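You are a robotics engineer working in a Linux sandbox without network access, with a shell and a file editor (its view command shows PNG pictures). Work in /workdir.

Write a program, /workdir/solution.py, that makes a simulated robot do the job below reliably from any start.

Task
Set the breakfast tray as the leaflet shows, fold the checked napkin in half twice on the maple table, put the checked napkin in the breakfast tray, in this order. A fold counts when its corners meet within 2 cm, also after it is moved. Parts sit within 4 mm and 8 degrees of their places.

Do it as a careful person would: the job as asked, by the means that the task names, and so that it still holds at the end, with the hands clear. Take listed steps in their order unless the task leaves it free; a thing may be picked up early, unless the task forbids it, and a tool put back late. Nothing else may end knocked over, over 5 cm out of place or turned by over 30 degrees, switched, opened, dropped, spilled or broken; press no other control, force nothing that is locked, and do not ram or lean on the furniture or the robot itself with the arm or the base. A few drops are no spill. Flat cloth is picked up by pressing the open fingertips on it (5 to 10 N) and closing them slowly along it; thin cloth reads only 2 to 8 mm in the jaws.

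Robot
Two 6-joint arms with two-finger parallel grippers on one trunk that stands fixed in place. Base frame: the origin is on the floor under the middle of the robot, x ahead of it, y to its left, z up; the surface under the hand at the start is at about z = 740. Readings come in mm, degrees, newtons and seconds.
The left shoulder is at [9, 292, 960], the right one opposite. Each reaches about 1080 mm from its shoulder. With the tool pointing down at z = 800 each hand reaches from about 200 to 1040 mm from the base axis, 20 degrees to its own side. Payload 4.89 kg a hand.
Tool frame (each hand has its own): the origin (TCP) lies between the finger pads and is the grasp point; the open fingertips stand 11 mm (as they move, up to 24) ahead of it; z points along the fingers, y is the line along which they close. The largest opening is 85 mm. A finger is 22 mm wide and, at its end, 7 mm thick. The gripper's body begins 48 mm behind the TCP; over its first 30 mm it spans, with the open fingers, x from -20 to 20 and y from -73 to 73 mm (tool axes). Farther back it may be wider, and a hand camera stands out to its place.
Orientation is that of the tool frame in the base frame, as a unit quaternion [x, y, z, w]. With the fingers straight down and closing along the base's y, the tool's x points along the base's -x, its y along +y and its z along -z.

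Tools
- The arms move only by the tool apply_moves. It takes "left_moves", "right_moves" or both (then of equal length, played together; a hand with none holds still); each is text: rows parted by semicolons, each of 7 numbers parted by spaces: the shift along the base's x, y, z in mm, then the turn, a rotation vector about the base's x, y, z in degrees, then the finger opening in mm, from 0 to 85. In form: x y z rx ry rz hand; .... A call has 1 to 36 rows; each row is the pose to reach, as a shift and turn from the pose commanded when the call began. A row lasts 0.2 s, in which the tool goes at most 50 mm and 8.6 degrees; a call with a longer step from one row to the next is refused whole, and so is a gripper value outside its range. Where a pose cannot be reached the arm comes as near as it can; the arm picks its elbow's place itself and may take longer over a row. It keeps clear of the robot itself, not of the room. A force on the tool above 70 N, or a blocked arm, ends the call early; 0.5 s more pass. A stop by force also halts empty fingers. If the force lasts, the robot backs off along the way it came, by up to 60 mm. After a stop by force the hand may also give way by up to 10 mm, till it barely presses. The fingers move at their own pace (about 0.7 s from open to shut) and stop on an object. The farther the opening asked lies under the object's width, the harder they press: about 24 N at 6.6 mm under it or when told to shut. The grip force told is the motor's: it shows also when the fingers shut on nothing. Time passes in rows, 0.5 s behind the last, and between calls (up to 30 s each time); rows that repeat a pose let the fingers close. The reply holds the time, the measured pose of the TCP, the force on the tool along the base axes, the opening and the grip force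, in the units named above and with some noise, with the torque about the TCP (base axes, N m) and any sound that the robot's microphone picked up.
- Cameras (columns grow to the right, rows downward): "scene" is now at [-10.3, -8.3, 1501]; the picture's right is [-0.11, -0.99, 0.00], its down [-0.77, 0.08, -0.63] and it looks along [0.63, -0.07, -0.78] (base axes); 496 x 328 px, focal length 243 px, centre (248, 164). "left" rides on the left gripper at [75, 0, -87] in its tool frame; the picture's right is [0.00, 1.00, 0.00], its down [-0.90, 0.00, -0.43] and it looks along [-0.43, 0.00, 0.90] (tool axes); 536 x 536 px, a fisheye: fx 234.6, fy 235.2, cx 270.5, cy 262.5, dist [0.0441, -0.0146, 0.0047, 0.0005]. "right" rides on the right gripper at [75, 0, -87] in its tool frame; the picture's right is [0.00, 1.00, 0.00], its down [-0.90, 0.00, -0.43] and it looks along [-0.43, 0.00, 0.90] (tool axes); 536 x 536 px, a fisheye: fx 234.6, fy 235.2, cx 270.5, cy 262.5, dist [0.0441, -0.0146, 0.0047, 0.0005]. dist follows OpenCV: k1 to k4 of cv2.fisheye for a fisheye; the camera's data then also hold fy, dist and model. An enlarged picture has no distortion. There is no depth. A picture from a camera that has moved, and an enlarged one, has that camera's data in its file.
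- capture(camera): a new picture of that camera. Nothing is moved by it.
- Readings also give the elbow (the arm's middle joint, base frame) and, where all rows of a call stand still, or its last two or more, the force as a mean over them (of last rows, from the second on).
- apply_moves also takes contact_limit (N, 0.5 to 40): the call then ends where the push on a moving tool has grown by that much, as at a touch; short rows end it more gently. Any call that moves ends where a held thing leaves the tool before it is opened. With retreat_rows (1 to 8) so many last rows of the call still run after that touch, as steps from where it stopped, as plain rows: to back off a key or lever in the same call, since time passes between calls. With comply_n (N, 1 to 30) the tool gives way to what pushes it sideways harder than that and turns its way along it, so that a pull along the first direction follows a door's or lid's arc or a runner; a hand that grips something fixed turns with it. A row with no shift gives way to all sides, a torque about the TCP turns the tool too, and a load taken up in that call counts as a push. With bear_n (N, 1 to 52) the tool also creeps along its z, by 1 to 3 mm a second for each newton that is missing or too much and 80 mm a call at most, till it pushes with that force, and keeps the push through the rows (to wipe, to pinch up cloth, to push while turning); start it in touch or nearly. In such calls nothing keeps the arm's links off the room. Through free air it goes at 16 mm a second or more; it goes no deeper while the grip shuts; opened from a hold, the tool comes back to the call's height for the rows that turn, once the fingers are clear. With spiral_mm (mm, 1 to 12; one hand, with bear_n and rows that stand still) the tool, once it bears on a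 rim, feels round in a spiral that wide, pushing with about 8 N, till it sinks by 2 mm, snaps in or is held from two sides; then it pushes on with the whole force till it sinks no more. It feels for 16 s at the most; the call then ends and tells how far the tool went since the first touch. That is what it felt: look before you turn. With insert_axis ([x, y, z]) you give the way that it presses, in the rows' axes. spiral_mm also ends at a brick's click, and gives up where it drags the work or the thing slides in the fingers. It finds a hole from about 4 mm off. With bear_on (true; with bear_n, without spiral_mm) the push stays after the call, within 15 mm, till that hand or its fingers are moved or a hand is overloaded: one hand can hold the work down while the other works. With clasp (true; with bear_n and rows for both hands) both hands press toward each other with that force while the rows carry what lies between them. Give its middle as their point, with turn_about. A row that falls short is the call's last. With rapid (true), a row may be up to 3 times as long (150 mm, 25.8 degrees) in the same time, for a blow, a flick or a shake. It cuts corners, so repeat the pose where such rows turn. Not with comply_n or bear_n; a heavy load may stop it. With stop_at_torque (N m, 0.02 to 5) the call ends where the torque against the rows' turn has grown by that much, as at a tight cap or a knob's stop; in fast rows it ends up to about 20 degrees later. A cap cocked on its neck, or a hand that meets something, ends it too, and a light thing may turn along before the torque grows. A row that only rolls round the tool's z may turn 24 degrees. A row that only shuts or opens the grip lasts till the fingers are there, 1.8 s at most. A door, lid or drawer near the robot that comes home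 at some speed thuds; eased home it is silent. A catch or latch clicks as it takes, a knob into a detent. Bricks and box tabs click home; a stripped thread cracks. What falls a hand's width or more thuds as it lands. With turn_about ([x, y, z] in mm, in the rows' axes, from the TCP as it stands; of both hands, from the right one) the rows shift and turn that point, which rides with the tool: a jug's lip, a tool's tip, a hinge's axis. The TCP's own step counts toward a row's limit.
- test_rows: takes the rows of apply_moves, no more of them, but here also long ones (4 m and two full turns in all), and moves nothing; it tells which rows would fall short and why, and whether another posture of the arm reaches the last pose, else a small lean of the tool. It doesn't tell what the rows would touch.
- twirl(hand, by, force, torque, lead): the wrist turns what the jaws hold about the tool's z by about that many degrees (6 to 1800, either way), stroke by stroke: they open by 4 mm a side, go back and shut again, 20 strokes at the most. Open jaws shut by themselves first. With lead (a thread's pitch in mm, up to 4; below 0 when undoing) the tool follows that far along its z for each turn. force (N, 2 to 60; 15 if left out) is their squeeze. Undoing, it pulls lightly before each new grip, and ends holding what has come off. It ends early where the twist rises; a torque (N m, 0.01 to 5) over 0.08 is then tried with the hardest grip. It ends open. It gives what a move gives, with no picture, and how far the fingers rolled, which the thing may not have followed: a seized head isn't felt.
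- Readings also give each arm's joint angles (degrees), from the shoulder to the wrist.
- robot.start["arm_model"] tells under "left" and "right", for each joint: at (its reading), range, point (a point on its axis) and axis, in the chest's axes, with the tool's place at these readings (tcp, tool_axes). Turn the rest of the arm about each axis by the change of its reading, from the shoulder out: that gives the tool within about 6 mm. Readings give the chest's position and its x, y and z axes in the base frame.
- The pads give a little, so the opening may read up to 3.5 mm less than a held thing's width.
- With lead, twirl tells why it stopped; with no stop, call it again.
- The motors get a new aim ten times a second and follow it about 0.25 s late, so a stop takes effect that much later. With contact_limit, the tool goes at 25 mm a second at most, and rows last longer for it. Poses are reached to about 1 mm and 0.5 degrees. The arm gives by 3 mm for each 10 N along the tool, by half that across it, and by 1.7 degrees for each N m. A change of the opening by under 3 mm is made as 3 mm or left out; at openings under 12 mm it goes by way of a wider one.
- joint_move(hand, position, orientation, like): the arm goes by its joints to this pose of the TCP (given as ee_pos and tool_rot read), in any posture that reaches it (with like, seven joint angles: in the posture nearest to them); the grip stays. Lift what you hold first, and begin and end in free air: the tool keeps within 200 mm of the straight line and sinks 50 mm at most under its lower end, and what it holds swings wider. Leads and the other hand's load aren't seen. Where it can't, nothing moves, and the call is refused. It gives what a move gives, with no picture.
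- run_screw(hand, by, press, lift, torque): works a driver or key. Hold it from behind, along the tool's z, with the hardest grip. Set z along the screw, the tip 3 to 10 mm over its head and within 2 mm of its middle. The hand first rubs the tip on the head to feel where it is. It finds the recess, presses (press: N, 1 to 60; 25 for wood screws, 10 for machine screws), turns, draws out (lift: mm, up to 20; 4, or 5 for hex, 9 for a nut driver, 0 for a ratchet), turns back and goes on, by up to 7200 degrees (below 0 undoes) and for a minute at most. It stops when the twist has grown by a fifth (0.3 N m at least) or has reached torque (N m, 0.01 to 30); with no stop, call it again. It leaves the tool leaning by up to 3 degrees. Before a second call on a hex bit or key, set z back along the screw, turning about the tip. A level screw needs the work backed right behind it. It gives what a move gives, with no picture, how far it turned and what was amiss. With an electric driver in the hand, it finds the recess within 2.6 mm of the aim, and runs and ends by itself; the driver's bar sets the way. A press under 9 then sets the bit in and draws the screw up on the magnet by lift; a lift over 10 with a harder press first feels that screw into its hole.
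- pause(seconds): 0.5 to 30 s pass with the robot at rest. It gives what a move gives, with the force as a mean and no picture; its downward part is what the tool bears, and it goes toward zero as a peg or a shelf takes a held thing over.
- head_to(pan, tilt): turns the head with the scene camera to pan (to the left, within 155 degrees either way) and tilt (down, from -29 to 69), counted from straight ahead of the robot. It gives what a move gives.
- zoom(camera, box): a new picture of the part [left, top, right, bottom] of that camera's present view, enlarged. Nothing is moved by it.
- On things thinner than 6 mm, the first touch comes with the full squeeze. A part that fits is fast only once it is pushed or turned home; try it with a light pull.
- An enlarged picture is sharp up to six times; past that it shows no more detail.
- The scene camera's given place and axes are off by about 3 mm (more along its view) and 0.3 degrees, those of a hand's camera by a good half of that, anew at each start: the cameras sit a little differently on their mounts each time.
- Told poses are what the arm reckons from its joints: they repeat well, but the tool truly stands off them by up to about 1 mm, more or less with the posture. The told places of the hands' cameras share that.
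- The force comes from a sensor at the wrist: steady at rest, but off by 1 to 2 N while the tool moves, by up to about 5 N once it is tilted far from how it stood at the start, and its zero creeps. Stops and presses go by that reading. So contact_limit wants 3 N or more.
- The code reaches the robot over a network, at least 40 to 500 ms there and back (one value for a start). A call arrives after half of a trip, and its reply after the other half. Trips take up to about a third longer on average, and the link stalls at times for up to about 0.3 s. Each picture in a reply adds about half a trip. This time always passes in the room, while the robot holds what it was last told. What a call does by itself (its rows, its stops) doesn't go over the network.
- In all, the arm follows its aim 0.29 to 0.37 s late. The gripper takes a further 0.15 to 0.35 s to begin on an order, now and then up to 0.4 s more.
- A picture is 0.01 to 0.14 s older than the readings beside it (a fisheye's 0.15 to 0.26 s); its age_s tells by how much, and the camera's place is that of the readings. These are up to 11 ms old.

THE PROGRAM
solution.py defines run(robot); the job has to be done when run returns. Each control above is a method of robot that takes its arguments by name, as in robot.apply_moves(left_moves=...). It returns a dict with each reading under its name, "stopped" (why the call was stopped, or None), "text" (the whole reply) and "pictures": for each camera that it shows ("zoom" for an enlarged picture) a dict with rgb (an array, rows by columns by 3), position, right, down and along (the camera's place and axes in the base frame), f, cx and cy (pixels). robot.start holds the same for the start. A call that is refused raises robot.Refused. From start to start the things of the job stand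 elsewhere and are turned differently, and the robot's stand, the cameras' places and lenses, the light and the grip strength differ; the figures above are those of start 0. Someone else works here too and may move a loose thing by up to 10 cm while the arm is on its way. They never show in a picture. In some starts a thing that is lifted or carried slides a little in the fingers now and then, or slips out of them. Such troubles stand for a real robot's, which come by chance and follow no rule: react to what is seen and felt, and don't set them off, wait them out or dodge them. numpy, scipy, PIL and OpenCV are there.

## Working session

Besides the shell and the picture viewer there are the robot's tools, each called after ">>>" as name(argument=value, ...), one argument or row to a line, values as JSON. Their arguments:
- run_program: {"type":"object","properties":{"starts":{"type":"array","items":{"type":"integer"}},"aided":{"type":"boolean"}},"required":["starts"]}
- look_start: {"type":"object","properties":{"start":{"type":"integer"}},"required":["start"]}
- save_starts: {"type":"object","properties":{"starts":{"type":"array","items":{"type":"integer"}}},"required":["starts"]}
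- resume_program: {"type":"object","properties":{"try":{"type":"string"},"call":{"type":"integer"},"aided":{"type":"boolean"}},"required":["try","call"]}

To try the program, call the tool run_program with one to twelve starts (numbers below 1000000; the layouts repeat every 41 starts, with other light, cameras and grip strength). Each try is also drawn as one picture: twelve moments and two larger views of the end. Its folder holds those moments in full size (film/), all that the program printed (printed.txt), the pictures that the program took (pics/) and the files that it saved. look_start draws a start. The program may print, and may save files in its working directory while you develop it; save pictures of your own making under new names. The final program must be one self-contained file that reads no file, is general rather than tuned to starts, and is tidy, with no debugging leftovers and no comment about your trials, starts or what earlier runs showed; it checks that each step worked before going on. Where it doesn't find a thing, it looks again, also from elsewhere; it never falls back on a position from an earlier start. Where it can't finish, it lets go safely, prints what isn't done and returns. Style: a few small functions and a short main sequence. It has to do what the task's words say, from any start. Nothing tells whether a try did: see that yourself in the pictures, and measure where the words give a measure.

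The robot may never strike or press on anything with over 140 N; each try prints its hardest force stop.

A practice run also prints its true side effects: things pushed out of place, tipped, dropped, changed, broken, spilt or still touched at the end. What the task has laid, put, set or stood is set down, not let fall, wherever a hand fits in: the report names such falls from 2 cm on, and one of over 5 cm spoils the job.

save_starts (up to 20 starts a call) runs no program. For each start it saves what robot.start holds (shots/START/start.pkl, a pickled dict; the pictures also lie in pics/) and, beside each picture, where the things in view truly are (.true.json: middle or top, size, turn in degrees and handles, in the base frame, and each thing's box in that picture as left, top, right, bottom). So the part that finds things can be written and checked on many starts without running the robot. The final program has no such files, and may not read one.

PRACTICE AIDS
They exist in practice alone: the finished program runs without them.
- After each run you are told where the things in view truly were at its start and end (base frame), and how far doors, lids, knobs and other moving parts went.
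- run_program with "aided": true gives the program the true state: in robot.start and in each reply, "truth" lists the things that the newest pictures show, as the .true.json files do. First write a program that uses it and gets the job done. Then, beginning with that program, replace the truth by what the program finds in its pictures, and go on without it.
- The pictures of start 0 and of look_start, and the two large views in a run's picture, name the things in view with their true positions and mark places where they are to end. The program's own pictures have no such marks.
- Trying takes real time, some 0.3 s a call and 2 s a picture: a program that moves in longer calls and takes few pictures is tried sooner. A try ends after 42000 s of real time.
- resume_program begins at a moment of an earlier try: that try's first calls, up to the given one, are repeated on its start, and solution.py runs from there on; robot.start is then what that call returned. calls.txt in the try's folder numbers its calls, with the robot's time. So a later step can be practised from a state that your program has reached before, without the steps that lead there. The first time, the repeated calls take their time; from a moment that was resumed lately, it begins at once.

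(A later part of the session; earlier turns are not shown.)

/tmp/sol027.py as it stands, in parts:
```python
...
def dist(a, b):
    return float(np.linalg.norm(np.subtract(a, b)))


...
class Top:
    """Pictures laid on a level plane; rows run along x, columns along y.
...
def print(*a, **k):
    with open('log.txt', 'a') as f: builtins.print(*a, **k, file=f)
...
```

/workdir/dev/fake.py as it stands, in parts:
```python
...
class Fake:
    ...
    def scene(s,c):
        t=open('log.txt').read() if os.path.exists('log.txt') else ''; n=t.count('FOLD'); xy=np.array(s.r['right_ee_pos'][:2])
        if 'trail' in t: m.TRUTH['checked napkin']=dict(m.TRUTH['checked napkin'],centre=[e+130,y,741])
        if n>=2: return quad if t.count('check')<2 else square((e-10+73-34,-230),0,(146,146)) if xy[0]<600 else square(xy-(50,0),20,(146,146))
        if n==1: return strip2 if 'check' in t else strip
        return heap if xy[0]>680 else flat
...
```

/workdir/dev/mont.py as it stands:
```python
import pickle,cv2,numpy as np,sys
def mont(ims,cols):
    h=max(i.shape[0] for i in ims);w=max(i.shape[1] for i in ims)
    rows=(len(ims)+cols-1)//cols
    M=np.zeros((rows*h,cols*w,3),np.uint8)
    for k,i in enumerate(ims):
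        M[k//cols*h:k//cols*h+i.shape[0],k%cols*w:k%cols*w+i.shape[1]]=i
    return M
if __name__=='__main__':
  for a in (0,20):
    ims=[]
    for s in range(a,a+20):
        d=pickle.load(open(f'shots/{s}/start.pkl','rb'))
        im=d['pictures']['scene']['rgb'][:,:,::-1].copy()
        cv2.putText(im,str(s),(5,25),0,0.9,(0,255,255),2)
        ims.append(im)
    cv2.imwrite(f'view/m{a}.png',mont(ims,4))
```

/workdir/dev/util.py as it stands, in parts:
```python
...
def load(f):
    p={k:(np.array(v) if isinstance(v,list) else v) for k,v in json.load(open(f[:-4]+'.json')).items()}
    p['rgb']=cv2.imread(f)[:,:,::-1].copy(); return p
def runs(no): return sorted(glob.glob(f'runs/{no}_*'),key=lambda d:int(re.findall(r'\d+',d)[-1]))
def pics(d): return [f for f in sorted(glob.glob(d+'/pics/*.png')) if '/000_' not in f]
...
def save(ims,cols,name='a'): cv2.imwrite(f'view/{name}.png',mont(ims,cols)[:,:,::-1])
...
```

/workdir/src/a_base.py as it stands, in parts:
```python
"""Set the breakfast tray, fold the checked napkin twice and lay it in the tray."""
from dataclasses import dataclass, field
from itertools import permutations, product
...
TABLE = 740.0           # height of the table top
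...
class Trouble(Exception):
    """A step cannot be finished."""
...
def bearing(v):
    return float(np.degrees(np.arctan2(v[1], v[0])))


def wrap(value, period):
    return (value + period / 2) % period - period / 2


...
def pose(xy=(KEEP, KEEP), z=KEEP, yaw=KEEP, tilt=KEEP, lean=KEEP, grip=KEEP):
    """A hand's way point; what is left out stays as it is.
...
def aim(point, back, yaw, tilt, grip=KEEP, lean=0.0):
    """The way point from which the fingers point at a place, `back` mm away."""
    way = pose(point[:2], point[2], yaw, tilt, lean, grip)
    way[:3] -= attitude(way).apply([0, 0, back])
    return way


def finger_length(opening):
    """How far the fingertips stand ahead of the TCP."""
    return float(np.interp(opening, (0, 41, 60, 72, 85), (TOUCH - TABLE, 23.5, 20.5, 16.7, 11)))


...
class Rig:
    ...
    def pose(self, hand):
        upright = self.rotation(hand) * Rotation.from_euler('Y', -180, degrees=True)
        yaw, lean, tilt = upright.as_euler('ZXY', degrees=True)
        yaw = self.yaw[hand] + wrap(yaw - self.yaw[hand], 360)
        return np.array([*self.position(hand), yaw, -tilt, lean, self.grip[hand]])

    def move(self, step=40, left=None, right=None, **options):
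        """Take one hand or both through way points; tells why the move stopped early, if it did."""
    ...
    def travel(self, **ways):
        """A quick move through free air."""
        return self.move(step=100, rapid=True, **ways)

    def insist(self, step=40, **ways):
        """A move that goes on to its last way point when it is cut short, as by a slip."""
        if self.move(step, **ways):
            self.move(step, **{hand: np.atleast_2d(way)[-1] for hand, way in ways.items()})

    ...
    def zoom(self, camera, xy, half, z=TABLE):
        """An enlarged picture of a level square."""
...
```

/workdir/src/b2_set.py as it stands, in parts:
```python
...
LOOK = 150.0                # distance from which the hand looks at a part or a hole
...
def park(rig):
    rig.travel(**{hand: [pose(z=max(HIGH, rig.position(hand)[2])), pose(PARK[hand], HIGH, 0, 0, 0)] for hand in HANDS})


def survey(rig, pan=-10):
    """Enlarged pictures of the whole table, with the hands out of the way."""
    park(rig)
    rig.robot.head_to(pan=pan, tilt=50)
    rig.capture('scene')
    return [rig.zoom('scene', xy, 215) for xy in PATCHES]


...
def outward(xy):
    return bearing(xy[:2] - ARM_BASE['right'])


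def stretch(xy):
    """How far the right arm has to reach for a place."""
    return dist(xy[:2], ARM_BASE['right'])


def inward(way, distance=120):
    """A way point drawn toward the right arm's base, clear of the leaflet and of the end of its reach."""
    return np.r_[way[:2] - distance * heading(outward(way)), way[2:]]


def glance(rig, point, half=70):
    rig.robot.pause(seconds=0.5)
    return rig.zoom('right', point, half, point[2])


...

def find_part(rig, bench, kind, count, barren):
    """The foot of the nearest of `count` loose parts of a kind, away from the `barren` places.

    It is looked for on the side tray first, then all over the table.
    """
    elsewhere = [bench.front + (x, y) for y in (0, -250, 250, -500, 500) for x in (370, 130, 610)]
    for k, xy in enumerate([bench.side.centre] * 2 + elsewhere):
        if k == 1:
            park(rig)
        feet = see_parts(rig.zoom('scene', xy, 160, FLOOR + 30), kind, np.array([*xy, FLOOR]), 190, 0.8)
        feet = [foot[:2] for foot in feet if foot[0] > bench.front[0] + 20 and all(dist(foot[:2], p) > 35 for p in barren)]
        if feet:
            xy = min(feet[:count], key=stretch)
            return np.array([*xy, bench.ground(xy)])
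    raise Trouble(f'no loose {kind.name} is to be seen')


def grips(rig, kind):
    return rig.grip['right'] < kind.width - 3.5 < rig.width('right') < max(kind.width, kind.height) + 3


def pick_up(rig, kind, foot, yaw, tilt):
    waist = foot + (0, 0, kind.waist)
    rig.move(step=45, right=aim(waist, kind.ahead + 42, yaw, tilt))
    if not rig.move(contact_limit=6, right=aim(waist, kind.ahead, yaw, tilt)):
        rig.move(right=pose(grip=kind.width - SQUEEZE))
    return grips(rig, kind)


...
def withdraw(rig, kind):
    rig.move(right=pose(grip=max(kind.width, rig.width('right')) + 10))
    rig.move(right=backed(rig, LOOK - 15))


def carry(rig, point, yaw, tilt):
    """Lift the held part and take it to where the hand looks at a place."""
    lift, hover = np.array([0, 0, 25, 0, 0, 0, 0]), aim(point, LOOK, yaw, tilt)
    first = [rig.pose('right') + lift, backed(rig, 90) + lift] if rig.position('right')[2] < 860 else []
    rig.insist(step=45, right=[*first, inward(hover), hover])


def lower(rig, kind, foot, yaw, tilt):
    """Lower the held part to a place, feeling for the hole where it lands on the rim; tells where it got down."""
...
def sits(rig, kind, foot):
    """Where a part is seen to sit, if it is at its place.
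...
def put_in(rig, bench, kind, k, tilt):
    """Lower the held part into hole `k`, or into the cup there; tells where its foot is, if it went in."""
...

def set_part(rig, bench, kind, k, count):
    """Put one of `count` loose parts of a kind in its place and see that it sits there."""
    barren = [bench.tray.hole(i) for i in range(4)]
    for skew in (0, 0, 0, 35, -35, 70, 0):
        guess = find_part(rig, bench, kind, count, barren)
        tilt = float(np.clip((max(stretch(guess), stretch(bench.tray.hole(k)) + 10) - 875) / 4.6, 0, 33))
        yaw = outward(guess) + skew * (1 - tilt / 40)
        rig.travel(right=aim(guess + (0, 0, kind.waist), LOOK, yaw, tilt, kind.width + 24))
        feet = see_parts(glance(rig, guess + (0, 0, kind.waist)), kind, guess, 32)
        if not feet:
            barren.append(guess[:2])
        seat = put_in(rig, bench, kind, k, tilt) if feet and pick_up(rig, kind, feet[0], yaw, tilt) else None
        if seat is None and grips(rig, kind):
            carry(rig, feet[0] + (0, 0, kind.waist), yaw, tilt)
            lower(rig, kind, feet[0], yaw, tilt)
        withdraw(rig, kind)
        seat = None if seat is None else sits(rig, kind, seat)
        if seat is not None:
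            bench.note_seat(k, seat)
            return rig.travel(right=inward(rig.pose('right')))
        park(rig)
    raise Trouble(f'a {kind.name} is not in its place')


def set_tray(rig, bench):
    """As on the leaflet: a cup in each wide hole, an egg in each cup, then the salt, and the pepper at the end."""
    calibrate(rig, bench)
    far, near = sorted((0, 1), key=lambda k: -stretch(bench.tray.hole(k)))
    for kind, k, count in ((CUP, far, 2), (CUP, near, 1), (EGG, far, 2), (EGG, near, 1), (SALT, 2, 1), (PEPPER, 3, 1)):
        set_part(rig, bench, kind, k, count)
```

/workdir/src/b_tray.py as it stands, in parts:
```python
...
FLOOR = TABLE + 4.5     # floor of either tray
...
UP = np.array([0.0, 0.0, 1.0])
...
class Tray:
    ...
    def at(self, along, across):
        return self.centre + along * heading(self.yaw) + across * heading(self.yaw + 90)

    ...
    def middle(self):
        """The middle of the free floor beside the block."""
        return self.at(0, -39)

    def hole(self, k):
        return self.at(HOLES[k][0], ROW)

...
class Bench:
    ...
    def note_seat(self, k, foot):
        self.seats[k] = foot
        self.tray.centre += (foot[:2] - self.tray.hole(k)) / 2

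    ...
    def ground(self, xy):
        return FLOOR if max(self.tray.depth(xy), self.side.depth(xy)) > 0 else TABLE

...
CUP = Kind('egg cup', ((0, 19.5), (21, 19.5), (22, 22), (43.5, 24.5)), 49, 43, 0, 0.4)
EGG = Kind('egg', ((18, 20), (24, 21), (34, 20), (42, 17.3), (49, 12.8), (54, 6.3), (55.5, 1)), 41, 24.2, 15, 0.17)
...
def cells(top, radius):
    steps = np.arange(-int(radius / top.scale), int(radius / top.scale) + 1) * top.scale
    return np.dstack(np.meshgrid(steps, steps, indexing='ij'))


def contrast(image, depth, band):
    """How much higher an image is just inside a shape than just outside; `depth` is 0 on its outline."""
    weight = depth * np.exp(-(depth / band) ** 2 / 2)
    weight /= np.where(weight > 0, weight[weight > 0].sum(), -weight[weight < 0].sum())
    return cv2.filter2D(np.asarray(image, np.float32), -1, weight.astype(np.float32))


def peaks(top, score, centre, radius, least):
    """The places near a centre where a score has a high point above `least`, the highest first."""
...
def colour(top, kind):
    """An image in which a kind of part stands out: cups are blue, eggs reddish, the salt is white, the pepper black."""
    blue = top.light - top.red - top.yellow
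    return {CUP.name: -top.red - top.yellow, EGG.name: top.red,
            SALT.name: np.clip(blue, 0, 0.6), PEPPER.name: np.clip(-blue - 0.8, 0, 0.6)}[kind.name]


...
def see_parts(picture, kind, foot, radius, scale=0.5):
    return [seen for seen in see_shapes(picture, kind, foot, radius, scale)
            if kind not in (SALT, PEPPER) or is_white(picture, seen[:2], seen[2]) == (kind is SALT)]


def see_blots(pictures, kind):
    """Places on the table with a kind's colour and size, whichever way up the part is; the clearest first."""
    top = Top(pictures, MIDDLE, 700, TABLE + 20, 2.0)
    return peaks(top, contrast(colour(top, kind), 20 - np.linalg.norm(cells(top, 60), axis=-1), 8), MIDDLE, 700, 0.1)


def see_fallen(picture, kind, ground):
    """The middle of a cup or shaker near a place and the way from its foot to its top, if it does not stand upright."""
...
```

```bash
cd /workdir && cat dev/mk.sh dev/hooks.py dev/dbg.py dev/traylog.py dev/clothlog.py dev/e21.py dev/e16.py dev/e19.py; ls dev runs | head -150
```

```text
#!/bin/sh
# usage: mk.sh extra files...   (development build with logging hooks)
cd /workdir; cat src/a_base.py src/b_tray.py src/b2_set.py src/c_see.py src/d_act.py src/e_napkin.py src/f_main.py dev/dbg.py dev/hooks.py "$@" > solution.py; python -m py_compile solution.py


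import pickle, time, builtins
LOG = []; T0 = time.time(); TRUTH = {}
def print(*a, **k):
    with open('log.txt', 'a') as f: builtins.print(*a, **k, file=f)
class Spy:
    def __init__(s, robot): s._r = robot; s.start = robot.start; s.Refused = robot.Refused; s.calls = 0; s.latest = []; s.keep(robot.start); s.npics = 0
    def resumed(s):
        s.start = dict(s._r.start); s.start['pictures'] = {c: s.capture(camera=c)['pictures'][c] for c in ('left', 'right', 'scene')}; return s
    def keep(s, r):
        if r.get('pictures') and r.get('truth') is not None: s.latest = r['truth']
        for t in r.get('truth') or []: TRUTH[t['name'] + ('_top' if 'top' in t else '')] = t
    def __getattr__(s, name):
        def call(**kw):
            r = getattr(s._r, name)(**kw); s.calls += 1; s.keep(r); s.npics += name in ('zoom', 'capture')
            if name == 'apply_moves' and r['stopped'] and 'contact_limit' not in kw: print(f' [STOP call {s.calls}: {str(r["stopped"])[:70]}]', end='')
            if name == 'test_rows' and 'fall short' in r['text']: print(' [short:', r['text'][:110].replace('hand would fall short', '').replace('\n', ' '), ']', end='')
            return r
        return call
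def note(rig, tag, **kw):
    N = TRUTH.get('checked napkin')
    LOG.append(dict(tag=tag, call=rig.robot.calls, npics=rig.robot.npics, t=rig.reply['time_s'], N=N, pose={h: rig.pose(h) for h in HANDS}, w={h: rig.width(h) for h in HANDS}, **kw))
    pickle.dump(LOG, open('log.pkl', 'wb')); return N
def snap_tips(rig, hand, tag):
    rig.zoom(hand, rig.position(hand)[:2], 60, rig.position(hand)[2] - 20); note(rig, tag, hand=hand)
_see = see_cloth; VIEWS = []
def see_cloth(pictures, centre, half, **kw):
    c = _see(pictures, centre, half, **kw)
    name = f'v{len(VIEWS):02d}.png'; VIEWS.append(name)
    cv2.imwrite(name, draw(c, TRUTH.get('checked napkin'), name=name[:3], top=c.top if c else Top(pictures, centre, half, **kw))[:, :, ::-1])
    return c
def gaps(N):
    C = np.array(N['own_corners']); return [round(dist(C[i], C[j])) for i, j in ((0, 1), (1, 2), (2, 3), (3, 0), (0, 2), (1, 3))]
def true_bench():
    tb, b = TRUTH['maple table_top']['top'], TRUTH['breakfast tray']; g = TRUTH.get('grey side tray', dict(centre=[tb[0] + 15, tb[1] + 228], yaw=-90))
    return Bench(np.array([tb[0] - 400, tb[1]]), Tray(np.array(b['centre'][:2]), b['yaw']), Tray(np.array(g['centre'][:2]), g['yaw'], (280, 330)))
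def stage(rig, tag, **kw):
    N = note(rig, tag, view=len(VIEWS) - 1, **kw); print(f'\n{tag} v{len(VIEWS) - 1} call {rig.robot.calls} t {rig.reply["time_s"]:.0f} real {time.time() - T0:.0f} open {N["lies_open"]} top {N["top_z"] - 740:.0f}', gaps(N), end=''); return N

def report(rig, tag, xy, half):
    cloth = look_down(rig, xy, half); N = stage(rig, tag)
    if cloth: C, stray = cloth.box(); print(' box', [round(dist(C[k].tip, C[k - 1].tip)) for k in range(2)], f'stray {stray:.0f} z', (np.array(N['own_corners'])[:, 2] - 740).round().astype(int).tolist(), end='')
    return cloth
def spy(name, after, before=None):
    f = globals()[name]
    def g(*a, **k):
        if before: before(*a, **k)
        r = f(*a, **k); after(r, *a, **k); return r
    globals()[name] = g


def draw(c, N=None, pts=(), name='', top=None):
    top = top or c.top
    im = top.rgb.astype(np.uint8).copy()
    px = lambda q: tuple(int(round(v)) for v in ((np.asarray(q[:2]) - top.origin) / top.scale)[::-1])
    if c is not None:
        cv2.drawContours(im, cv2.findContours(c.mask.astype(np.uint8), 0, 1)[0], -1, (0, 0, 255), 1)
        for h in c.hems:
            cv2.line(im, px(h.start), px(h.end), (0, 200, 0), 2)
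        for q in c.corners: cv2.circle(im, px(q.tip), 7, (255, 0, 255) if q.flaw < WHOLE else (0, 255, 255), 2)
    for q in (N['own_corners'] if N else []): cv2.circle(im, px(q), 3, (255, 0, 0), -1)
    for q in pts: cv2.drawMarker(im, px(q), (0, 0, 0), 0, 14, 2)
    im = im[::-1, ::-1].copy(); cv2.putText(im, name, (3, 18), 0, 0.6, (0, 0, 255), 2); return im
NAME = {'egg cup': 'egg cup', 'egg': 'boiled egg', 'salt shaker': 'small salt shaker', 'pepper shaker': 'small pepper shaker'}; RIG = []
def fmt(v, d=1): return str(np.round(np.asarray(v, float), d).tolist()).replace(' ', '').replace('.0,', ',').replace('.0]', ']')
def true_part(kind, xy):
    c = [t for t in RIG[0].robot.latest if t['name'] == NAME[kind.name] and 'centre' in t and dist(t['centre'][:2], xy[:2]) < 60]
    return min(c, key=lambda t: dist(t['centre'][:2], xy[:2])) if c else None
def _off(kind, xy):
    t = true_part(kind, xy); return fmt(xy[:2] - np.array(t['centre'][:2])) if t else '?'
spy('glance', lambda r, rig, point, half=70: note(rig, 'glance' if half == 70 else 'egg', truth=rig.robot.latest, point=np.array(point), offset=rig.offset['right'].copy()))
spy('calibrate', lambda r, rig, bench: print('\ncalib', fmt(rig.offset['right'][:2]), fmt(rig.offset['scene'][:2]), 'breakfast tray' in TRUTH and fmt(bench.tray.centre - TRUTH['breakfast tray']['centre'][:2]), end=''))
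spy('find_part', lambda r, rig, bench, kind, *a: print(f'\n{kind.name[:6]:6} t{rig.reply["time_s"]:.0f} c{rig.robot.calls} found', _off(kind, r), end=''))
spy('pick_up', lambda r, rig, kind, foot, yaw, tilt: print(f' tilt {tilt:.0f} see', _off(kind, foot), f'w {rig.width("right")}', '' if r else 'MISS', end=''))
spy('see_seat', lambda r, rig, bench, kind, k, *a: print(f' w {rig.width("right")} seat', r is not None and fmt(r[:2] - bench.tray.hole(k)), r is not None and kind is EGG and _off(CUP, r), end=''))
spy('lower', lambda r, rig, kind, foot, yaw, tilt: print(' high', fmt(rig.position('right') - aim(foot + (0, 0, kind.waist), kind.ahead, yaw, tilt)[:3]), '' if r is not None else 'NOT IN', end=''))
spy('sits', lambda r, rig, kind, foot: print(f' sits {_off(kind, r)}' if r is not None else ' NOT SEEN', end=''))
spy('find_tray_again', lambda r, *a: print(' TRAY AGAIN', end=''))
def _egg(r, rig, centre, turns):
    t = true_part(EGG, centre); print('\n    egg', r and (fmt(r[0] - centre) + ' ' + fmt(r[1]) + f' {np.hypot(*r[1]):.1f}'), 'true', t and t['tilt'], end='')
spy('look_at_egg', _egg)
def _withdraw(rig, kind):
    if rig.robot.start.get('truth') and kind is EGG and rig.position('right')[2] > 800:
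        rig.zoom('right', rig.position('right')[:2], 50, 795); t = true_part(EGG, rig.position('right'))
        print(' rel', t and true_part(CUP, rig.position('right')) and fmt(np.array(t['centre']) - [*true_part(CUP, rig.position('right'))['centre'][:2], 797]), end='')
spy('withdraw', lambda *a: None, _withdraw)
_grips = grips
def grips(rig, kind):
    if kind is EGG and rig.position('right')[2] > 805 and rig.position('right')[2] < 825: print(f' turn w {rig.width("right")}', end='')
    return _grips(rig, kind)
def rel(origin): return str((np.array(TRUTH['checked napkin']['own_corners']) - [*origin, 740]).round().astype(int).tolist()).replace(' ', '')
def widths(rig): return [rig.width(h) for h in HANDS]
def truth(rig, tag, xy, z=760, camera='scene'):
    rig.zoom(camera, xy, 120 if camera == 'scene' else 70, z); N = note(rig, tag); C = np.array(N['own_corners'])
    print(f'\n {tag} t {rig.reply["time_s"]:.0f} w', widths(rig), gaps(N), rel(C.mean(0)[:2]), 'at', C.mean(0)[:2].round(), end='')
def _look(r, rig, xy, half=230):
    stage(rig, 'look' if half > 220 else 'check')
    if r: 
        C, stray = r.box(); print(f' a {r.openness:.2f} box', [round(dist(C[k].tip, C[k - 1].tip)) for k in range(2)], f'stray {stray:.0f}', end='')
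        if stray < 20: print('', rel(np.mean(TRUTH['checked napkin']['own_corners'], 0)[:2]), end='')
    if rig.reply['time_s'] > LIMIT[0]: raise Enough
LIMIT = [1e9]
spy('look_down', _look)
spy('pinch', lambda r, rig, ways, *a: print(' pinch', [rig.width(h) for h in ways], end=''))
def _hold(hold, turn): return f' hold {hold.span:.0f} p{hold.promise:.0f} flaws {[c and round(c.flaw) for c in hold.corners]} turn {hold.turn:.0f}/{turn:.0f}'
spy('hoist', lambda r, rig, lane, hold, turn: print(_hold(hold, turn), f'>{r:.0f} w', widths(rig), end=''))
spy('lay_sideways', lambda r, rig, lane, hold, turn: print(_hold(hold, turn), 'LAY', end=''))
spy('trail_out', lambda r, rig, lane, hand, side: print(' trail', hand, end=''))
spy('unpinch', lambda *a: None, lambda rig, hands: print(' un', [rig.width(h) for h in hands], end=''))
spy('trailing_corners', lambda r, rig, middle, span, flaw: (stage(rig, 'half'), print(' w', widths(rig), 'seen', r and [(c - middle).round().tolist() for c in r], 'true', rel(middle), end='')))
def tip_of(rig, hand): return rig.position(hand) + rig.rotation(hand).apply([0, 0, 24.5])
def at_tips(rig, hand, tag):
    t = tip_of(rig, hand); rig.zoom(hand, t[:2], 60, t[2]); N = note(rig, tag, hand=hand); print(f'\n {tag} t {rig.reply["time_s"]:.0f} w', widths(rig), gaps(N), rel(t[:2]), f'tip z {t[2] - 740:.0f} lean {rig.pose(hand)[4:6].round()}', end='')
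spy('fold_over', lambda r, rig, *a: at_tips(rig, 'left', 'held'))
def after_slip(r, rig, hand, outward): rig.zoom(hand, SLIP[0][:2], 60, 750); N = note(rig, 'slipped', hand=hand); print('\n slipped', gaps(N), rel(SLIP.pop()[:2]), 'out', outward.round(2), end='')
SLIP = []
spy('slip_out', after_slip, lambda rig, hand, outward: (SLIP.append(tip_of(rig, hand)), at_tips(rig, hand, 'slip')))
spy('push_to_edge', lambda r, *a: r and print(' tip', r[0].round(), f'edge {r[2] - TRUTH["maple table_top"]["top"][0] + 400:.0f}', rel(r[0]), end=''))
spy('take_corner', lambda r, rig, hand, tip, edge, least: at_tips(rig, hand, 'scooped' if r is not None else 'NOT scooped'))
spy('fold_and_stow', lambda r, rig, bench, *a, **k: print(' STOWED off', ((np.array(TRUTH['checked napkin']['centre'][:2]) - bench.tray.middle) @ np.array([heading(bench.tray.yaw), heading(bench.tray.yaw + 90)]).T).round(), end=''))
class Enough(Exception): pass
def run(robot):
    import traceback
    rig = Rig(Spy(robot)); RIG.append(rig)
    def failed(e): print('\nEND', traceback.format_exc()[-900:] if not isinstance(e, (Trouble, Enough)) else repr(e)); let_go_safely(rig)
    try:
        bench, pictures = find_bench(rig); spreader = Spreader(rig, bench)
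        clear_heap(rig, bench, spreader, pictures)
        try: set_tray(rig, bench)
        except Exception as e: failed(e)
        print('\nTRAY t', rig.reply['time_s'], 'real', round(time.time() - T0), end=''); LIMIT[0] = rig.reply['time_s'] + 380
        fold_and_stow(rig, bench, spreader); park(rig); print('\nDONE', end='')
    except Exception as e: failed(e)
    print(' t', rig.reply['time_s'], 'real', round(time.time() - T0))
def run(robot):
    rig = Rig(Spy(robot)); RIG.append(rig)
    try:
        bench, pictures = find_bench(rig); set_tray(rig, bench); print('\nDONE', end='')
    except Exception as e:
        import traceback; print('\nEND', traceback.format_exc()[-400:] if not isinstance(e, Trouble) else e); let_go_safely(rig)
    print(' t', rig.reply['time_s'], 'real', round(time.time() - T0))
def run(robot):
    rig = Rig(Spy(robot)); LIMIT[0] = 450
    try:
        bench, pictures = find_bench(rig); spreader = Spreader(rig, bench)
        clear_heap(rig, bench, spreader, pictures)
        fold_and_stow(rig, bench, spreader); park(rig); print('\nDONE', end='')
    except Exception as e:
        import traceback; print('\nEND', traceback.format_exc()[-900:] if not isinstance(e, (Trouble, Enough)) else repr(e)); let_go_safely(rig)
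    print(' t', rig.reply['time_s'], 'real', round(time.time() - T0))
dev:
brief.py
cache_views.py
close.py
cloth.py
clothlog.py
dbg.py
dry.py
e1.py
e10.py
e11.py
e12.py
e13.py
e14.py
e15.py
e16.py
e17.py
e18.py
e19.py
e2.py
e20.py
e21.py
e3.py
e4.py
e5.py
e6.py
e7.py
e8.py
e9.py
fake.py
fake2.py
hooks.py
kin.py
lib.py
mk.sh
mkcache.py
mont.py
multi.py
reach.py
show.py
src_run016
src_run019
src_run020
t_choice.py
t_col.py
t_col2.py
t_curl.py
t_curl2.py
t_curl3.py
t_edge.py
t_egg.py
t_egg2.py
t_egg3.py
t_egg4.py
t_egg5.py
t_egg6.py
t_flaw.py
t_fold1.py
t_free.py
t_gap1.py
t_half.py
t_holds.py
t_holes.py
t_lane.py
t_lay.py
t_leaf.py
t_leaf2.py
t_low.py
t_mask.py
t_pairs.py
t_prof.py
t_reach2.py
t_salt.py
t_scene.py
t_scene2.py
t_sil.py
t_sl.py
t_sv.py
t_sv2.py
t_sv3.py
t_tip.py
t_tip2.py
t_tipdata.py
t_v.py
tips.py
tops.py
traylog.py
util.py
views.py

runs:
003_start0
003_start1
003_start4
004_start0
005_start0
005_start11
005_start2
005_start3
005_start4
005_start9
006_start11
006_start13
006_start2
006_start20
006_start23
006_start29
006_start3
006_start4
006_start6
006_start9
007_start0
007_start1
007_start11
007_start13
007_start15
007_start17
007_start20
007_start3
007_start4
007_start6
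007_start7
007_start9
008_start1
009_start1
009_start12
009_start17
009_start19
009_start23
009_start25
009_start28
009_start3
009_start30
009_start38
009_start6
009_start7
010_start10
010_start14
010_start15
010_start19
010_start2
010_start21
010_start24
010_start28
010_start31
010_start4
010_start5
010_start7
011_start2
012_start5
```

```bash
cd /workdir && cat dev/util.py dev/t_sil.py; ls runs/027_start25/pics | head -30; ls runs/027_start25/pics | wc -l; tail -c 1500 runs/027_start25/log.txt | head -5; grep -n "salt" runs/027_start25/log.txt | head -20
```

```text
import json,glob,cv2,numpy as np,pickle,re,sys,os
sys.path.insert(0,os.path.dirname(__file__))
from mont import mont
def load(f):
    p={k:(np.array(v) if isinstance(v,list) else v) for k,v in json.load(open(f[:-4]+'.json')).items()}
    p['rgb']=cv2.imread(f)[:,:,::-1].copy(); return p
def runs(no): return sorted(glob.glob(f'runs/{no}_*'),key=lambda d:int(re.findall(r'\d+',d)[-1]))
def pics(d): return [f for f in sorted(glob.glob(d+'/pics/*.png')) if '/000_' not in f]
def label(im,t): cv2.putText(im,str(t),(3,14),0,0.5,(255,255,0),1); return im
def save(ims,cols,name='a'): cv2.imwrite(f'view/{name}.png',mont(ims,cols)[:,:,::-1])
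def logged(d):
    """log entries of a run with the picture that was taken last before each"""
    LL=pickle.load(open(d+'/log.pkl','rb')); P=pics(d); shift=len(P)-max(x['npics'] for x in LL) if int(d.split('/')[-1][:3])<22 else 0
    for l in LL: l['file']=P[l['npics']+shift-1] if l['npics'] else None; l['start']=int(d.split('start')[1])
    return LL
def calibrated(l):
    from scipy.spatial.transform import Rotation
    p=load(l['file'])
    if p['position'][2]<1400 and 'offset' in l:
        q=l['pose']['right']; p['position']=p['position']+Rotation.from_euler('ZXY',[q[3],q[5],180-q[4]],degrees=True).apply(l['offset'])
    return p
import sys; sys.path.insert(0,'dev'); sys.path.insert(0,'.'); sys.path.insert(0,'/tmp')
from util import *; import solution as S; import sol027 as O; import time
# upright parts in recorded glances: old and new detector against the truth; see_fallen must say None
res={}
for no in sys.argv[1:]:
  for d in runs(no):
    for l in logged(d):
        if l['tag']!='glance': continue
        pt=l['point']
        for kind,ok,name in ((S.CUP,O.CUP,'egg cup'),(S.EGG,O.EGG,'boiled egg'),(S.SALT,O.SALT,'small salt shaker'),(S.PEPPER,O.PEPPER,'small pepper shaker')):
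            T=[t for t in l['truth'] if t['name']==name and S.dist(t['centre'][:2],pt[:2])<25]
            if not T or abs(pt[2]-S.FLOOR-kind.waist)>0.6: continue
            p=calibrated(l); foot=np.r_[pt[:2],S.FLOOR]; t=np.array(T[0]['centre'][:2])
            a,b=O.see_parts(p,ok,foot,32),S.see_parts(p,kind,foot,32)
            t0=time.time(); f=kind is not S.EGG and S.see_fallen(p,kind,foot); t0=time.time()-t0
            if f or len(a)!=len(b): print(no,l['start'],round(l['t']),name,len(a),len(b),f,round(t0,1))
            if a and b: res.setdefault(name,[]).append(np.r_[np.linalg.norm(a[0][:2]-t),np.linalg.norm(b[0][:2]-t),np.linalg.norm(a[0]-b[0]),t0])
for k,v in res.items(): print(k,len(v),np.mean(v,0).round(2),np.max(v,0).round(2))
000_left.json
000_left.png
000_right.json
000_right.png
000_scene.json
000_scene.png
003_scene.json
003_scene.png
004_zoom.json
004_zoom.png
005_zoom.json
005_zoom.png
006_zoom.json
006_zoom.png
007_zoom.json
007_zoom.png
008_zoom.json
008_zoom.png
009_zoom.json
009_zoom.png
011_zoom.json
011_zoom.png
012_zoom.json
012_zoom.png
014_zoom.json
014_zoom.png
015_zoom.json
015_zoom.png
030_zoom.json
030_zoom.png
326
6 top 18 [13, 9, 9, 3, 10, 14] a 0.26 box [148, 148] stray 3 [[-5,2,0],[8,4,-1],[3,-4,-1],[-5,-1,0]] tip [ 296. -120.] edge -0 [[-2,-2,0],[11,0,-1],[6,-8,-1],[-2,-5,0]] [short: right : row 4 (row 4: the arm would meet the robot's body; short by 5.0 mm and 0.0 degree ]
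 NOT scooped t 437 w [85.2, 30.5] [12, 11, 8, 6, 13, 12] [[-23,35,2],[-12,37,-1],[-15,28,-6],[-22,31,-3]] tip z 110 lean [-0.  0.]
check v16 call 354 t 438 real 3029 open 0.25 top 15 [12, 11, 8, 6, 13, 12] a 0.25 box [147, 144] stray 3 [[-5,2,2],[6,4,-1],[3,-5,-6],[-4,-2,-3]] TRAY AGAIN [STOP call 368: stopped in row 3 (right hand): the held thing left the tool; the comma]
check v17 call 373 t 453 real 3144 open 0.26 top 15 [12, 10, 7, 7, 13, 11] a 0.26 box [148, 147] stray 2 [[-5,2,2],[6,4,-3],[3,-5,-6],[-3,-2,-3]] tip [ 289. -116.] edge -0 [[-1,-5,2],[10,-3,-3],[7,-12,-6],[1,-9,-3]] [short: right : row 4 (row 4: the arm would meet the robot's body; short by 5.0 mm and 0.0 degree ]
 scooped t 462 w [85.2, 2.8] [13, 11, 7, 7, 13, 13] [[-14,13,20],[-3,14,13],[-9,5,11],[-14,8,15]] tip z 2 lean [  0. -50.]
15:salt s t207 c160 found [-8.1,8.2] tilt 0 see [-0.4,1.2] w 29.5  [STOP call 167: stopped in row 15 (right hand): the held thing left the tool; the comm] w 24.5 seat [-1,-1] False
16:salt s t230 c179 found ?
17:salt s t243 c194 found ?
18:END Trouble('no loose salt shaker is to be seen')
```

```bash
cd /workdir && sh dev/mk.sh && cat > dev/t_blot.py <<'EOF'
import sys; sys.path.insert(0,'dev'); sys.path.insert(0,'.')
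from util import *; import solution as S; import time
NAME = {'egg cup': 'egg cup', 'egg': 'boiled egg', 'salt shaker': 'small salt shaker', 'pepper shaker': 'small pepper shaker'}
for d in runs('027'):
    s=int(d.split('start')[1]); P=[load(f) for f in pics(d)[1:7]]
    T=json.load(open(glob.glob(f'shots/{s}/pics/*scene.true.json')[0]))
    T=T if isinstance(T,list) else T.get('things',T)
    top=S.Top(P,S.MIDDLE,700,S.TABLE+20,2.0); front=[t for t in T if t['name']=='maple table' and 'top' in t][0]['top']
    out=f'{s:2d}'
    for kind in (S.CUP,S.EGG,S.SALT,S.PEPPER):
        sc=S.contrast(S.colour(top,kind),20-np.linalg.norm(S.cells(top,60),axis=-1),8)
        pk=[p for p in S.peaks(top,sc,S.MIDDLE,700,0.05) if 20<p[0]-front[0]+400<700 and abs(p[1]-front[1])<640]
        tr=[np.array(t['centre'][:2]) for t in T if t['name']==NAME[kind.name]]
        out+=' |'+' '.join(('*' if any(S.dist(p,t)<28 for t in tr) else '')+f'{float(top.at(sc,p))*100:.0f}' for p in pk[:7])
    print(out)
EOF
python dev/t_blot.py
```

```text
 0 |*72 *69 65 64 40 40 39 |*30 *29 28 28 0 25 24 |36 34 34 33 *31 31 27 |*43 31 30 30 29 28 24
 1 |68 67 *66 *62 41 41 39 |*31 *30 28 28 25 22 22 |35 34 34 29 22 22 21 |*45 27 26 24 24 22 21
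 5 |*74 *69 61 61 43 39 38 |*30 *30 26 25 24 23 22 |36 34 33 *33 28 27 27 |*46 33 31 29 29 26 23
 7 |67 66 *59 *58 42 40 40 |*30 *30 27 25 24 23 23 |36 33 33 31 31 30 29 |*46 36 35 27 25 20 17
10 |71 *69 69 *65 45 40 39 |*31 *31 26 24 23 23 20 |36 35 33 30 23 23 21 |*47 31 30 30 27 21 20
13 |*69 *64 64 63 43 42 41 |*30 *30 28 25 22 21 21 |35 33 33 32 32 31 29 |*46 30 28 28 27 26 19
16 |*71 70 *68 68 62 42 40 |*30 *30 28 28 26 24 24 |35 34 33 33 33 32 29 |*45 29 29 29 29 27 22
20 |*74 *70 *58 *58 42 41 41 |*29 29 *29 25 *24 *24 22 |36 35 33 *33 33 32 30 |*46 35 30 30 29 27 20
22 |*77 75 74 *73 44 41 40 |0 *31 *31 28 28 27 24 |35 34 34 33 33 31 28 |*45 31 29 29 28 28 27
25 |*73 *73 *66 *64 45 41 40 |*30 *30 *29 *29 27 26 23 |37 34 33 32 32 32 31 |*44 30 28 28 26 24 22
29 |*66 *65 *63 *59 43 43 39 |*31 *30 27 *26 24 23 22 |36 33 33 31 29 29 29 |*43 40 37 32 31 30 27
33 |69 *68 67 *66 47 42 40 |*30 *30 28 27 27 25 25 |37 35 34 33 31 31 28 |*43 31 31 27 26 26 26
```

```bash
cd /workdir && cat > dev/t_blot2.py <<'EOF'
import sys; sys.path.insert(0,'dev'); sys.path.insert(0,'.')
from util import *; import solution as S; import time
ims=[]
for d,first in (('runs/027_start1',1),('runs/027_start25',None)):
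    F=pics(d)
    if first is None:
        idx=[i for i,f in enumerate(F) if 'scene' in f]; print(idx,[F[i] for i in idx]); first=idx[-1]+1
    P=[load(f) for f in F[first:first+6]]
    top=S.Top(P,S.MIDDLE,700,S.TABLE+20,2.0); im=top.rgb.astype(np.uint8).copy()
    for kind,col in ((S.CUP,(0,0,255)),(S.EGG,(255,0,0)),(S.SALT,(0,255,0)),(S.PEPPER,(255,0,255))):
        for k,p in enumerate(S.see_blots(P,kind)[:8]):
            cv2.circle(im,tuple(((p-top.origin)/2).astype(int)[::-1].tolist()),14-k,col,1)
    ims.append(im[::-1,::-1].copy())
save(ims,2)
EOF
python dev/t_blot2.py
```

```text
[0, 119, 135, 153] ['runs/027_start25/pics/003_scene.png', 'runs/027_start25/pics/363_scene.png', 'runs/027_start25/pics/398_scene.png', 'runs/027_start25/pics/440_scene.png']
```

View /workdir/view/a.png

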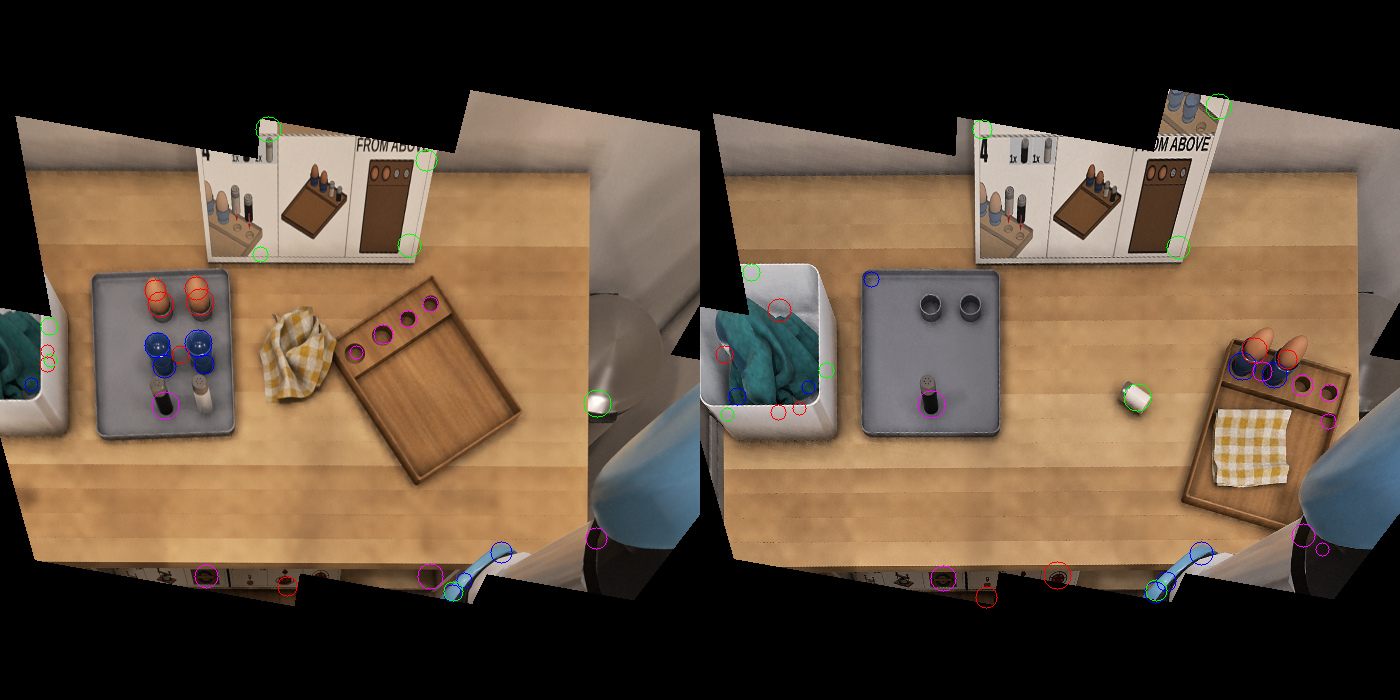

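```bash
cd /workdir && python - <<'EOF'
import re
p='src/b2_set.py'; s=open(p).read()
a=s.index('def find_part('); b=s.index('def grips(')
s=s[:a]+'''def loose(bench, places, barren):
    """Those places that lie on the open table, in front of the leaflet and away from the `barren` ones."""
    return [xy for xy in places if 20 < xy[0] - bench.front[0] < 600 and -640 < xy[1] - bench.front[1]
            and xy[1] < bench.side.centre[1] + 190 and all(dist(xy[:2], other) > 35 for other in barren)]


def find_part(rig, bench, kind, count, barren):
    """The foot of the nearest of `count` loose parts of a kind; it is sought on the side tray, then all over the table."""
    side = np.r_[bench.side.centre, FLOOR]
    for look in range(3):
        if look == 1:
            park(rig)
        places = loose(bench, see_blots(survey(rig), kind) if look == 2 else
                       see_parts(rig.zoom('scene', side, 160, FLOOR + 30), kind, side, 190, 0.8), barren)
        if places:
            xy = min(places[:count], key=stretch)[:2]
            return np.r_[xy, bench.ground(xy)]
    raise Trouble(f'no loose {kind.name} is to be seen')


'''+s[b:]
a=s.index('def set_part('); b=s.index('def set_tray(')
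s=s[:a]+'''def stand_up(rig, bench, kind, middle, axis):
    """Lay a fallen part between the trays with its foot ahead or, if it lies so, swing it upright; tells whether it was moved."""
    spot, yaw = np.r_[bench.front + (380, -25), TABLE], outward(middle) if axis[2] else bearing(-axis)
    if axis[2] or dist(middle[:2], spot[:2]) < 60 and abs(yaw) < 30:
        ways = [(middle + 8 * axis, kind.width, (yaw, 55), (-180, -35))]
    else:
        ways = [(middle, width, (wrap(yaw + turn + 20, 360) - 20, 0), (turn, 0))
                for width, turn in ((kind.width, 0), (kind.height, -90))]
    for point, width, first, last in ways:
        held = replace(kind, width=width, waist=0, ahead=finger_length(width) + 10 - kind.width / 2)
        rig.travel(right=[pose(z=TABLE + 170), aim(point, 130, *first, width + 22)])
        moved = pick_up(rig, held, point, *first)
        if moved:
            rig.insist(right=[pose(z=TABLE + 150), *(aim(spot + z * UP, held.ahead, *last) for z in (130, 55))])
            rig.move(contact_limit=3, right=aim(spot + 10 * UP, held.ahead, *last))
        withdraw(rig, held)
        if moved:
            break
    return moved


def fetch(rig, bench, kind, k, foot, yaw, tilt):
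    """Take a part to its place, or back where it was if it does not go in; tells where it is seen to sit."""
    seat = put_in(rig, bench, kind, k, tilt) if pick_up(rig, kind, foot, yaw, tilt) else None
    if seat is None and grips(rig, kind):
        carry(rig, foot + kind.waist * UP, yaw, tilt)
        lower(rig, kind, foot, yaw, tilt)
    withdraw(rig, kind)
    return None if seat is None else sits(rig, kind, seat)


def set_part(rig, bench, kind, k, count):
    """Put one of `count` loose parts of a kind in its place and see that it sits there."""
    barren = [bench.tray.hole(i) for i in range(4)]
    for skew in (0, 0, 0, 35, -35, 0) * 3:
        guess = find_part(rig, bench, kind, count, barren)
        tilt = float(np.clip((max(stretch(guess), stretch(bench.tray.hole(k)) + 10) - 875) / 4.6, 0, 33))
        yaw = outward(guess) + skew * (1 - tilt / 40)
        rig.travel(right=aim(guess + kind.waist * UP, LOOK, yaw, tilt, kind.width + 24))
        picture = glance(rig, guess + kind.waist * UP)
        feet = loose(bench, see_parts(picture, kind, guess, 36), barren[:4])
        fallen = see_fallen(picture, kind, guess) if kind is CUP or kind is not EGG and not feet else None
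        if feet and not fallen:
            seat = fetch(rig, bench, kind, k, feet[0], yaw, tilt)
            if seat is not None:
                bench.note_seat(k, seat)
                return rig.travel(right=inward(rig.pose('right')))
        elif not (fallen and stand_up(rig, bench, kind, *fallen)):
            barren.append(guess[:2])
        park(rig)
    raise Trouble(f'a {kind.name} is not in its place')


'''+s[b:]
open(p,'w').write(s)
p='src/a_base.py'; s=open(p).read()
s=s.replace('from dataclasses import dataclass, field','from dataclasses import dataclass, field, replace')
open(p,'w').write(s)
EOF
python - <<'EOF'
import json,glob,numpy as np
for s in range(40):
    T=json.load(open(glob.glob(f'/workdir/shots/{s}/pics/*scene.true.json')[0]))
    T=T if isinstance(T,list) else T.get('things',T)
    tb=[t for t in T if t['name']=='maple table' and 'top' in t][0]['top']
    parts=[t for t in T if any(k in t['name'] for k in ('egg','shaker')) and 'centre' in t]
    g=[t for t in T if t['name']=='grey side tray']
    lf=[t for t in T if 'leaflet' in t['name']]
    if s<12 or max(t['centre'][0] for t in parts)-tb[0]+400>560: print(s,'part x max',round(max(t['centre'][0] for t in parts)-tb[0]+400), 'side',g and (np.array(g[0]['centre'][:2])-[tb[0]-400,tb[1]]).round(), 'leaf',[(np.array(l['centre'][:2])-[tb[0]-400,tb[1]]).round() for l in lf if 'centre' in l], [ (t['name'],(np.array(t['centre'][:2])-[tb[0]-400,tb[1]]).round(),t.get('size')) for t in T if 'basket' in t['name'] and 'centre' in t])
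EOF
```

```text
0 part x max 508 side [415. 232.] leaf [] []
1 part x max 510 side [416. 218.] leaf [] []
2 part x max 511 side [420. 218.] leaf [] []
3 part x max 507 side [412. 247.] leaf [] []
4 part x max 506 side [] leaf [] []
5 part x max 502 side [412. 236.] leaf [] []
6 part x max 522 side [432. 225.] leaf [] []
7 part x max 515 side [424. 236.] leaf [] []
8 part x max 503 side [] leaf [] []
9 part x max 507 side [416. 251.] leaf [] []
10 part x max 509 side [419. 226.] leaf [] []
11 part x max 502 side [412. 224.] leaf [] []
```

```bash
cd /workdir && sed -i 's/20 < xy\[0\] - bench.front\[0\] < 600/20 < xy[0] - bench.front[0] < 610/' src/b2_set.py && cat dev/t_tipdata.py dev/t_tip2.py; ls -la /tmp/*.pkl; grep -A3 -h "^half" runs/027_start7/log.txt runs/027_start22/log.txt | cut -c1-330
```

```text
import sys; sys.path.insert(0,'dev'); sys.path.insert(0,'.')
from util import *; import solution as S
# trailing-corner views of runs -> /tmp/trail.pkl (pictures, guess, side, truth)
out=[]
for no in sys.argv[1:]:
  for d in runs(no):
    L=logged(d); P=pics(d); prev=0
    for k,l in enumerate(L):
        if l['tag']=='half':
            C=np.array(l['N']['own_corners']); second=np.ptp(C[:,1])<130 or l['pose']['left'][4]>20
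            n=l['npics']-L[k-1]['npics']
            fs=P[l['npics']-min(n,2):l['npics']]
            for j,f in enumerate(fs):
                out.append(dict(run=no,start=l['start'],t=l['t'],file=f,C=C,second=second,side=j,pose=l['pose']))
pickle.dump(out,open('/tmp/trail.pkl','wb')); print(len(out),sum(o['second'] for o in out))
import sys; sys.path.insert(0,'dev'); sys.path.insert(0,'.')
from util import *; import solution as S
ims=[]
for o in pickle.load(open('/tmp/trail2.pkl','rb')):
    if not len(o['low']) or o['second']!=(sys.argv[1]=='2'): continue
    top=S.Top.__new__(S.Top); top.__dict__.update({k:(v.astype(np.float32) if isinstance(v,np.ndarray) and v.dtype==np.float16 else v) for k,v in o['top'].items()})
    c=S.Cloth(top,o['mask']); first=S.heading(-90 if o['hand']=='left' else 0); q=c.outer_corner(o['guess'],first); sg=S.SIGN[o['hand']]
    if not q: print(o['run'],o['start'],round(o['t']),o['hand'],'none'); continue
    ring=c.outline; near=ring[np.linalg.norm(ring-q.tip,axis=1)<40]
    ests=[q.tip,near[np.argmin(np.linalg.norm(near-q.tip,axis=1))],near[np.argmax(near@(-1,sg))],near[np.argmax(near@(-1,2*sg))]]
    T=o['low'][:,:2].mean(0)
    print(o['run'],o['start'],round(o['t']),o['hand'][0],f'flaw {q.flaw:.0f} z',(o['low'][:,2]-740).round().astype(int),*[((T-e)*(1,-sg)).round().astype(int) for e in ests], (o['low'][:,:2]-T).round()[0] if o['second'] else '')
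    if o['second'] or np.linalg.norm(T-ests[1])>6: ims.append(label(cv2.resize(S.draw(c,dict(own_corners=o['low']),[])[30:150,30:150],(240,240)),f"        {o['start']} {o['t']:.0f}"))
save(ims,6)
-rw-r--r-- 1 agent agent 533852269 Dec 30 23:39 /tmp/tops_023.pkl
-rw-r--r-- 1 agent agent 548791003 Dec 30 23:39 /tmp/tops_025.pkl
-rw-r--r-- 1 agent agent 397742958 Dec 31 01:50 /tmp/tops_027.pkl
-rw-r--r-- 1 agent agent     40043 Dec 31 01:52 /tmp/trail.pkl
-rw-r--r-- 1 agent agent  47502394 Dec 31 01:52 /tmp/trail2.pkl
half v8 call 222 t 330 real 1742 open 0.59 top 119 [183, 294, 185, 289, 349, 341] w [2.1, 2.1] seen [[-2.0, 139.0], [8.0, -146.0]] true [[3,-149,1],[162,-147,92],[161,147,96],[2,140,1]]
 held t 334 w [2.1, 2.1] [18, 293, 13, 291, 293, 292] [[-21,-278,1],[-3,-278,1],[-13,15,6],[-25,13,1]] tip z 11 lean [-0.  0.] un [2.1, 2.1]
check v9 call 232 t 342 real 1871 open 0.5 top 27 [2, 292, 6, 291, 293, 290] a 0.49 box [296, 143] stray 3 [[2,-146,1],[3,-145,2],[-5,147,3],[0,145,1]]
check v10 call 242 t 358 real 1984 open 0.5 top 27 [3, 292, 5, 294, 295, 291] a 0.50 box [297, 143] stray 3 [[-4,-148,1],[-5,-145,1],[2,147,2],[7,146,1]]
--
half v13 call 269 t 402 real 2400 open 0.33 top 147 [4, 238, 13, 230, 239, 229] w [2.1, 1.6] seen None true [[179,77,146],[179,80,143],[-11,62,1],[-8,60,13]]
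half v15 call 274 t 410 real 2567 open 0.33 top 148 [4, 240, 12, 231, 240, 231] w [2.1, 1.6] seen None true [[179,77,146],[180,80,144],[-12,60,1],[-9,60,13]]
half v17 call 279 t 420 real 2749 open 0.33 top 147 [4, 239, 13, 230, 240, 229] w [2.1, 1.6] seen [[-17.0, 52.0], [-13.0, -68.0]] true [[179,78,146],[179,81,143],[-12,61,1],[-8,62,13]]
 held t 424 w [2.1, 1.6] [3, 27, 6, 19, 25, 21] [[-11,2,22],[-10,5,22],[-14,-11,1],[-12,-9,6]] tip z 11 lean [25. 45.] un [1.6]
 slip t 430 w [2.1, 41.6] [3, 27, 6, 20, 25, 22] [[-11,2,22],[-10,5,22],[-15,-11,1],[-12,-10,6]] tip z 11 lean [25. 45.]
 slipped [8, 23, 3, 18, 19, 21] [[-18,8,1],[-12,11,6],[-15,-11,1],[-13,-9,1]] out [-1.   -0.03]
--
half v11 call 310 t 490 real 3698 open 0.61 top 119 [187, 281, 199, 277, 349, 329] w [1.9, 1.9] seen None true [[160,144,95],[-1,132,1],[-5,-148,1],[164,-132,104]]
half v13 call 315 t 500 real 3843 open 0.63 top 119 [188, 283, 201, 276, 350, 331] w [1.9, 1.9] seen [[-5.0, 144.0], [-17.0, -147.0]] true [[160,144,95],[-3,134,1],[-9,-148,1],[163,-132,103]]
 held t 504 w [1.9, 1.9] [15, 295, 28, 274, 295, 275] [[-12,13,5],[-26,14,1],[-36,-281,1],[-18,-261,9]] tip z 10 lean [0. 0.] un [1.9, 1.9]
check v14 call 325 t 512 real 3994 open 0.49 top 18 [6, 293, 23, 274, 291, 276] a 0.50 box [299, 144] stray 3 [[0,141,5],[4,143,1],[-8,-150,1],[6,-133,7]]
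check v15 call 335 t 528 real 4148 open 0.5 top 18 [6, 295, 23, 274, 292, 277] a 0.51 box [301, 144] stray 3 [[-5,141,5],[-1,144,1],[-3,-151,1],[10,-133,7]]
--
half v18 call 362 t 573 real 4622 open 0.33 top 147 [10, 238, 21, 232, 242, 228] w [1.9, 1.5] seen [[-14.0, 53.0], [-9.0, -88.0]] true [[-11,54,1],[-12,52,10],[181,72,147],[181,58,131]]
 held t 577 w [1.9, 1.5] [4, 23, 18, 25, 24, 24] [[-13,8,1],[-16,6,2],[-13,1,24],[-2,-10,14]] tip z 11 lean [25. 45.] un [1.5]
 slip t 583 w [1.9, 42.6] [4, 22, 18, 24, 24, 23] [[-13,8,1],[-16,6,3],[-14,1,24],[-3,-10,14]] tip z 11 lean [25. 45.]
 slipped [3, 10, 25, 20, 13, 21] [[-13,8,1],[-16,7,1],[-25,4,2],[-5,-8,11]] out [-1.   -0.03]
```

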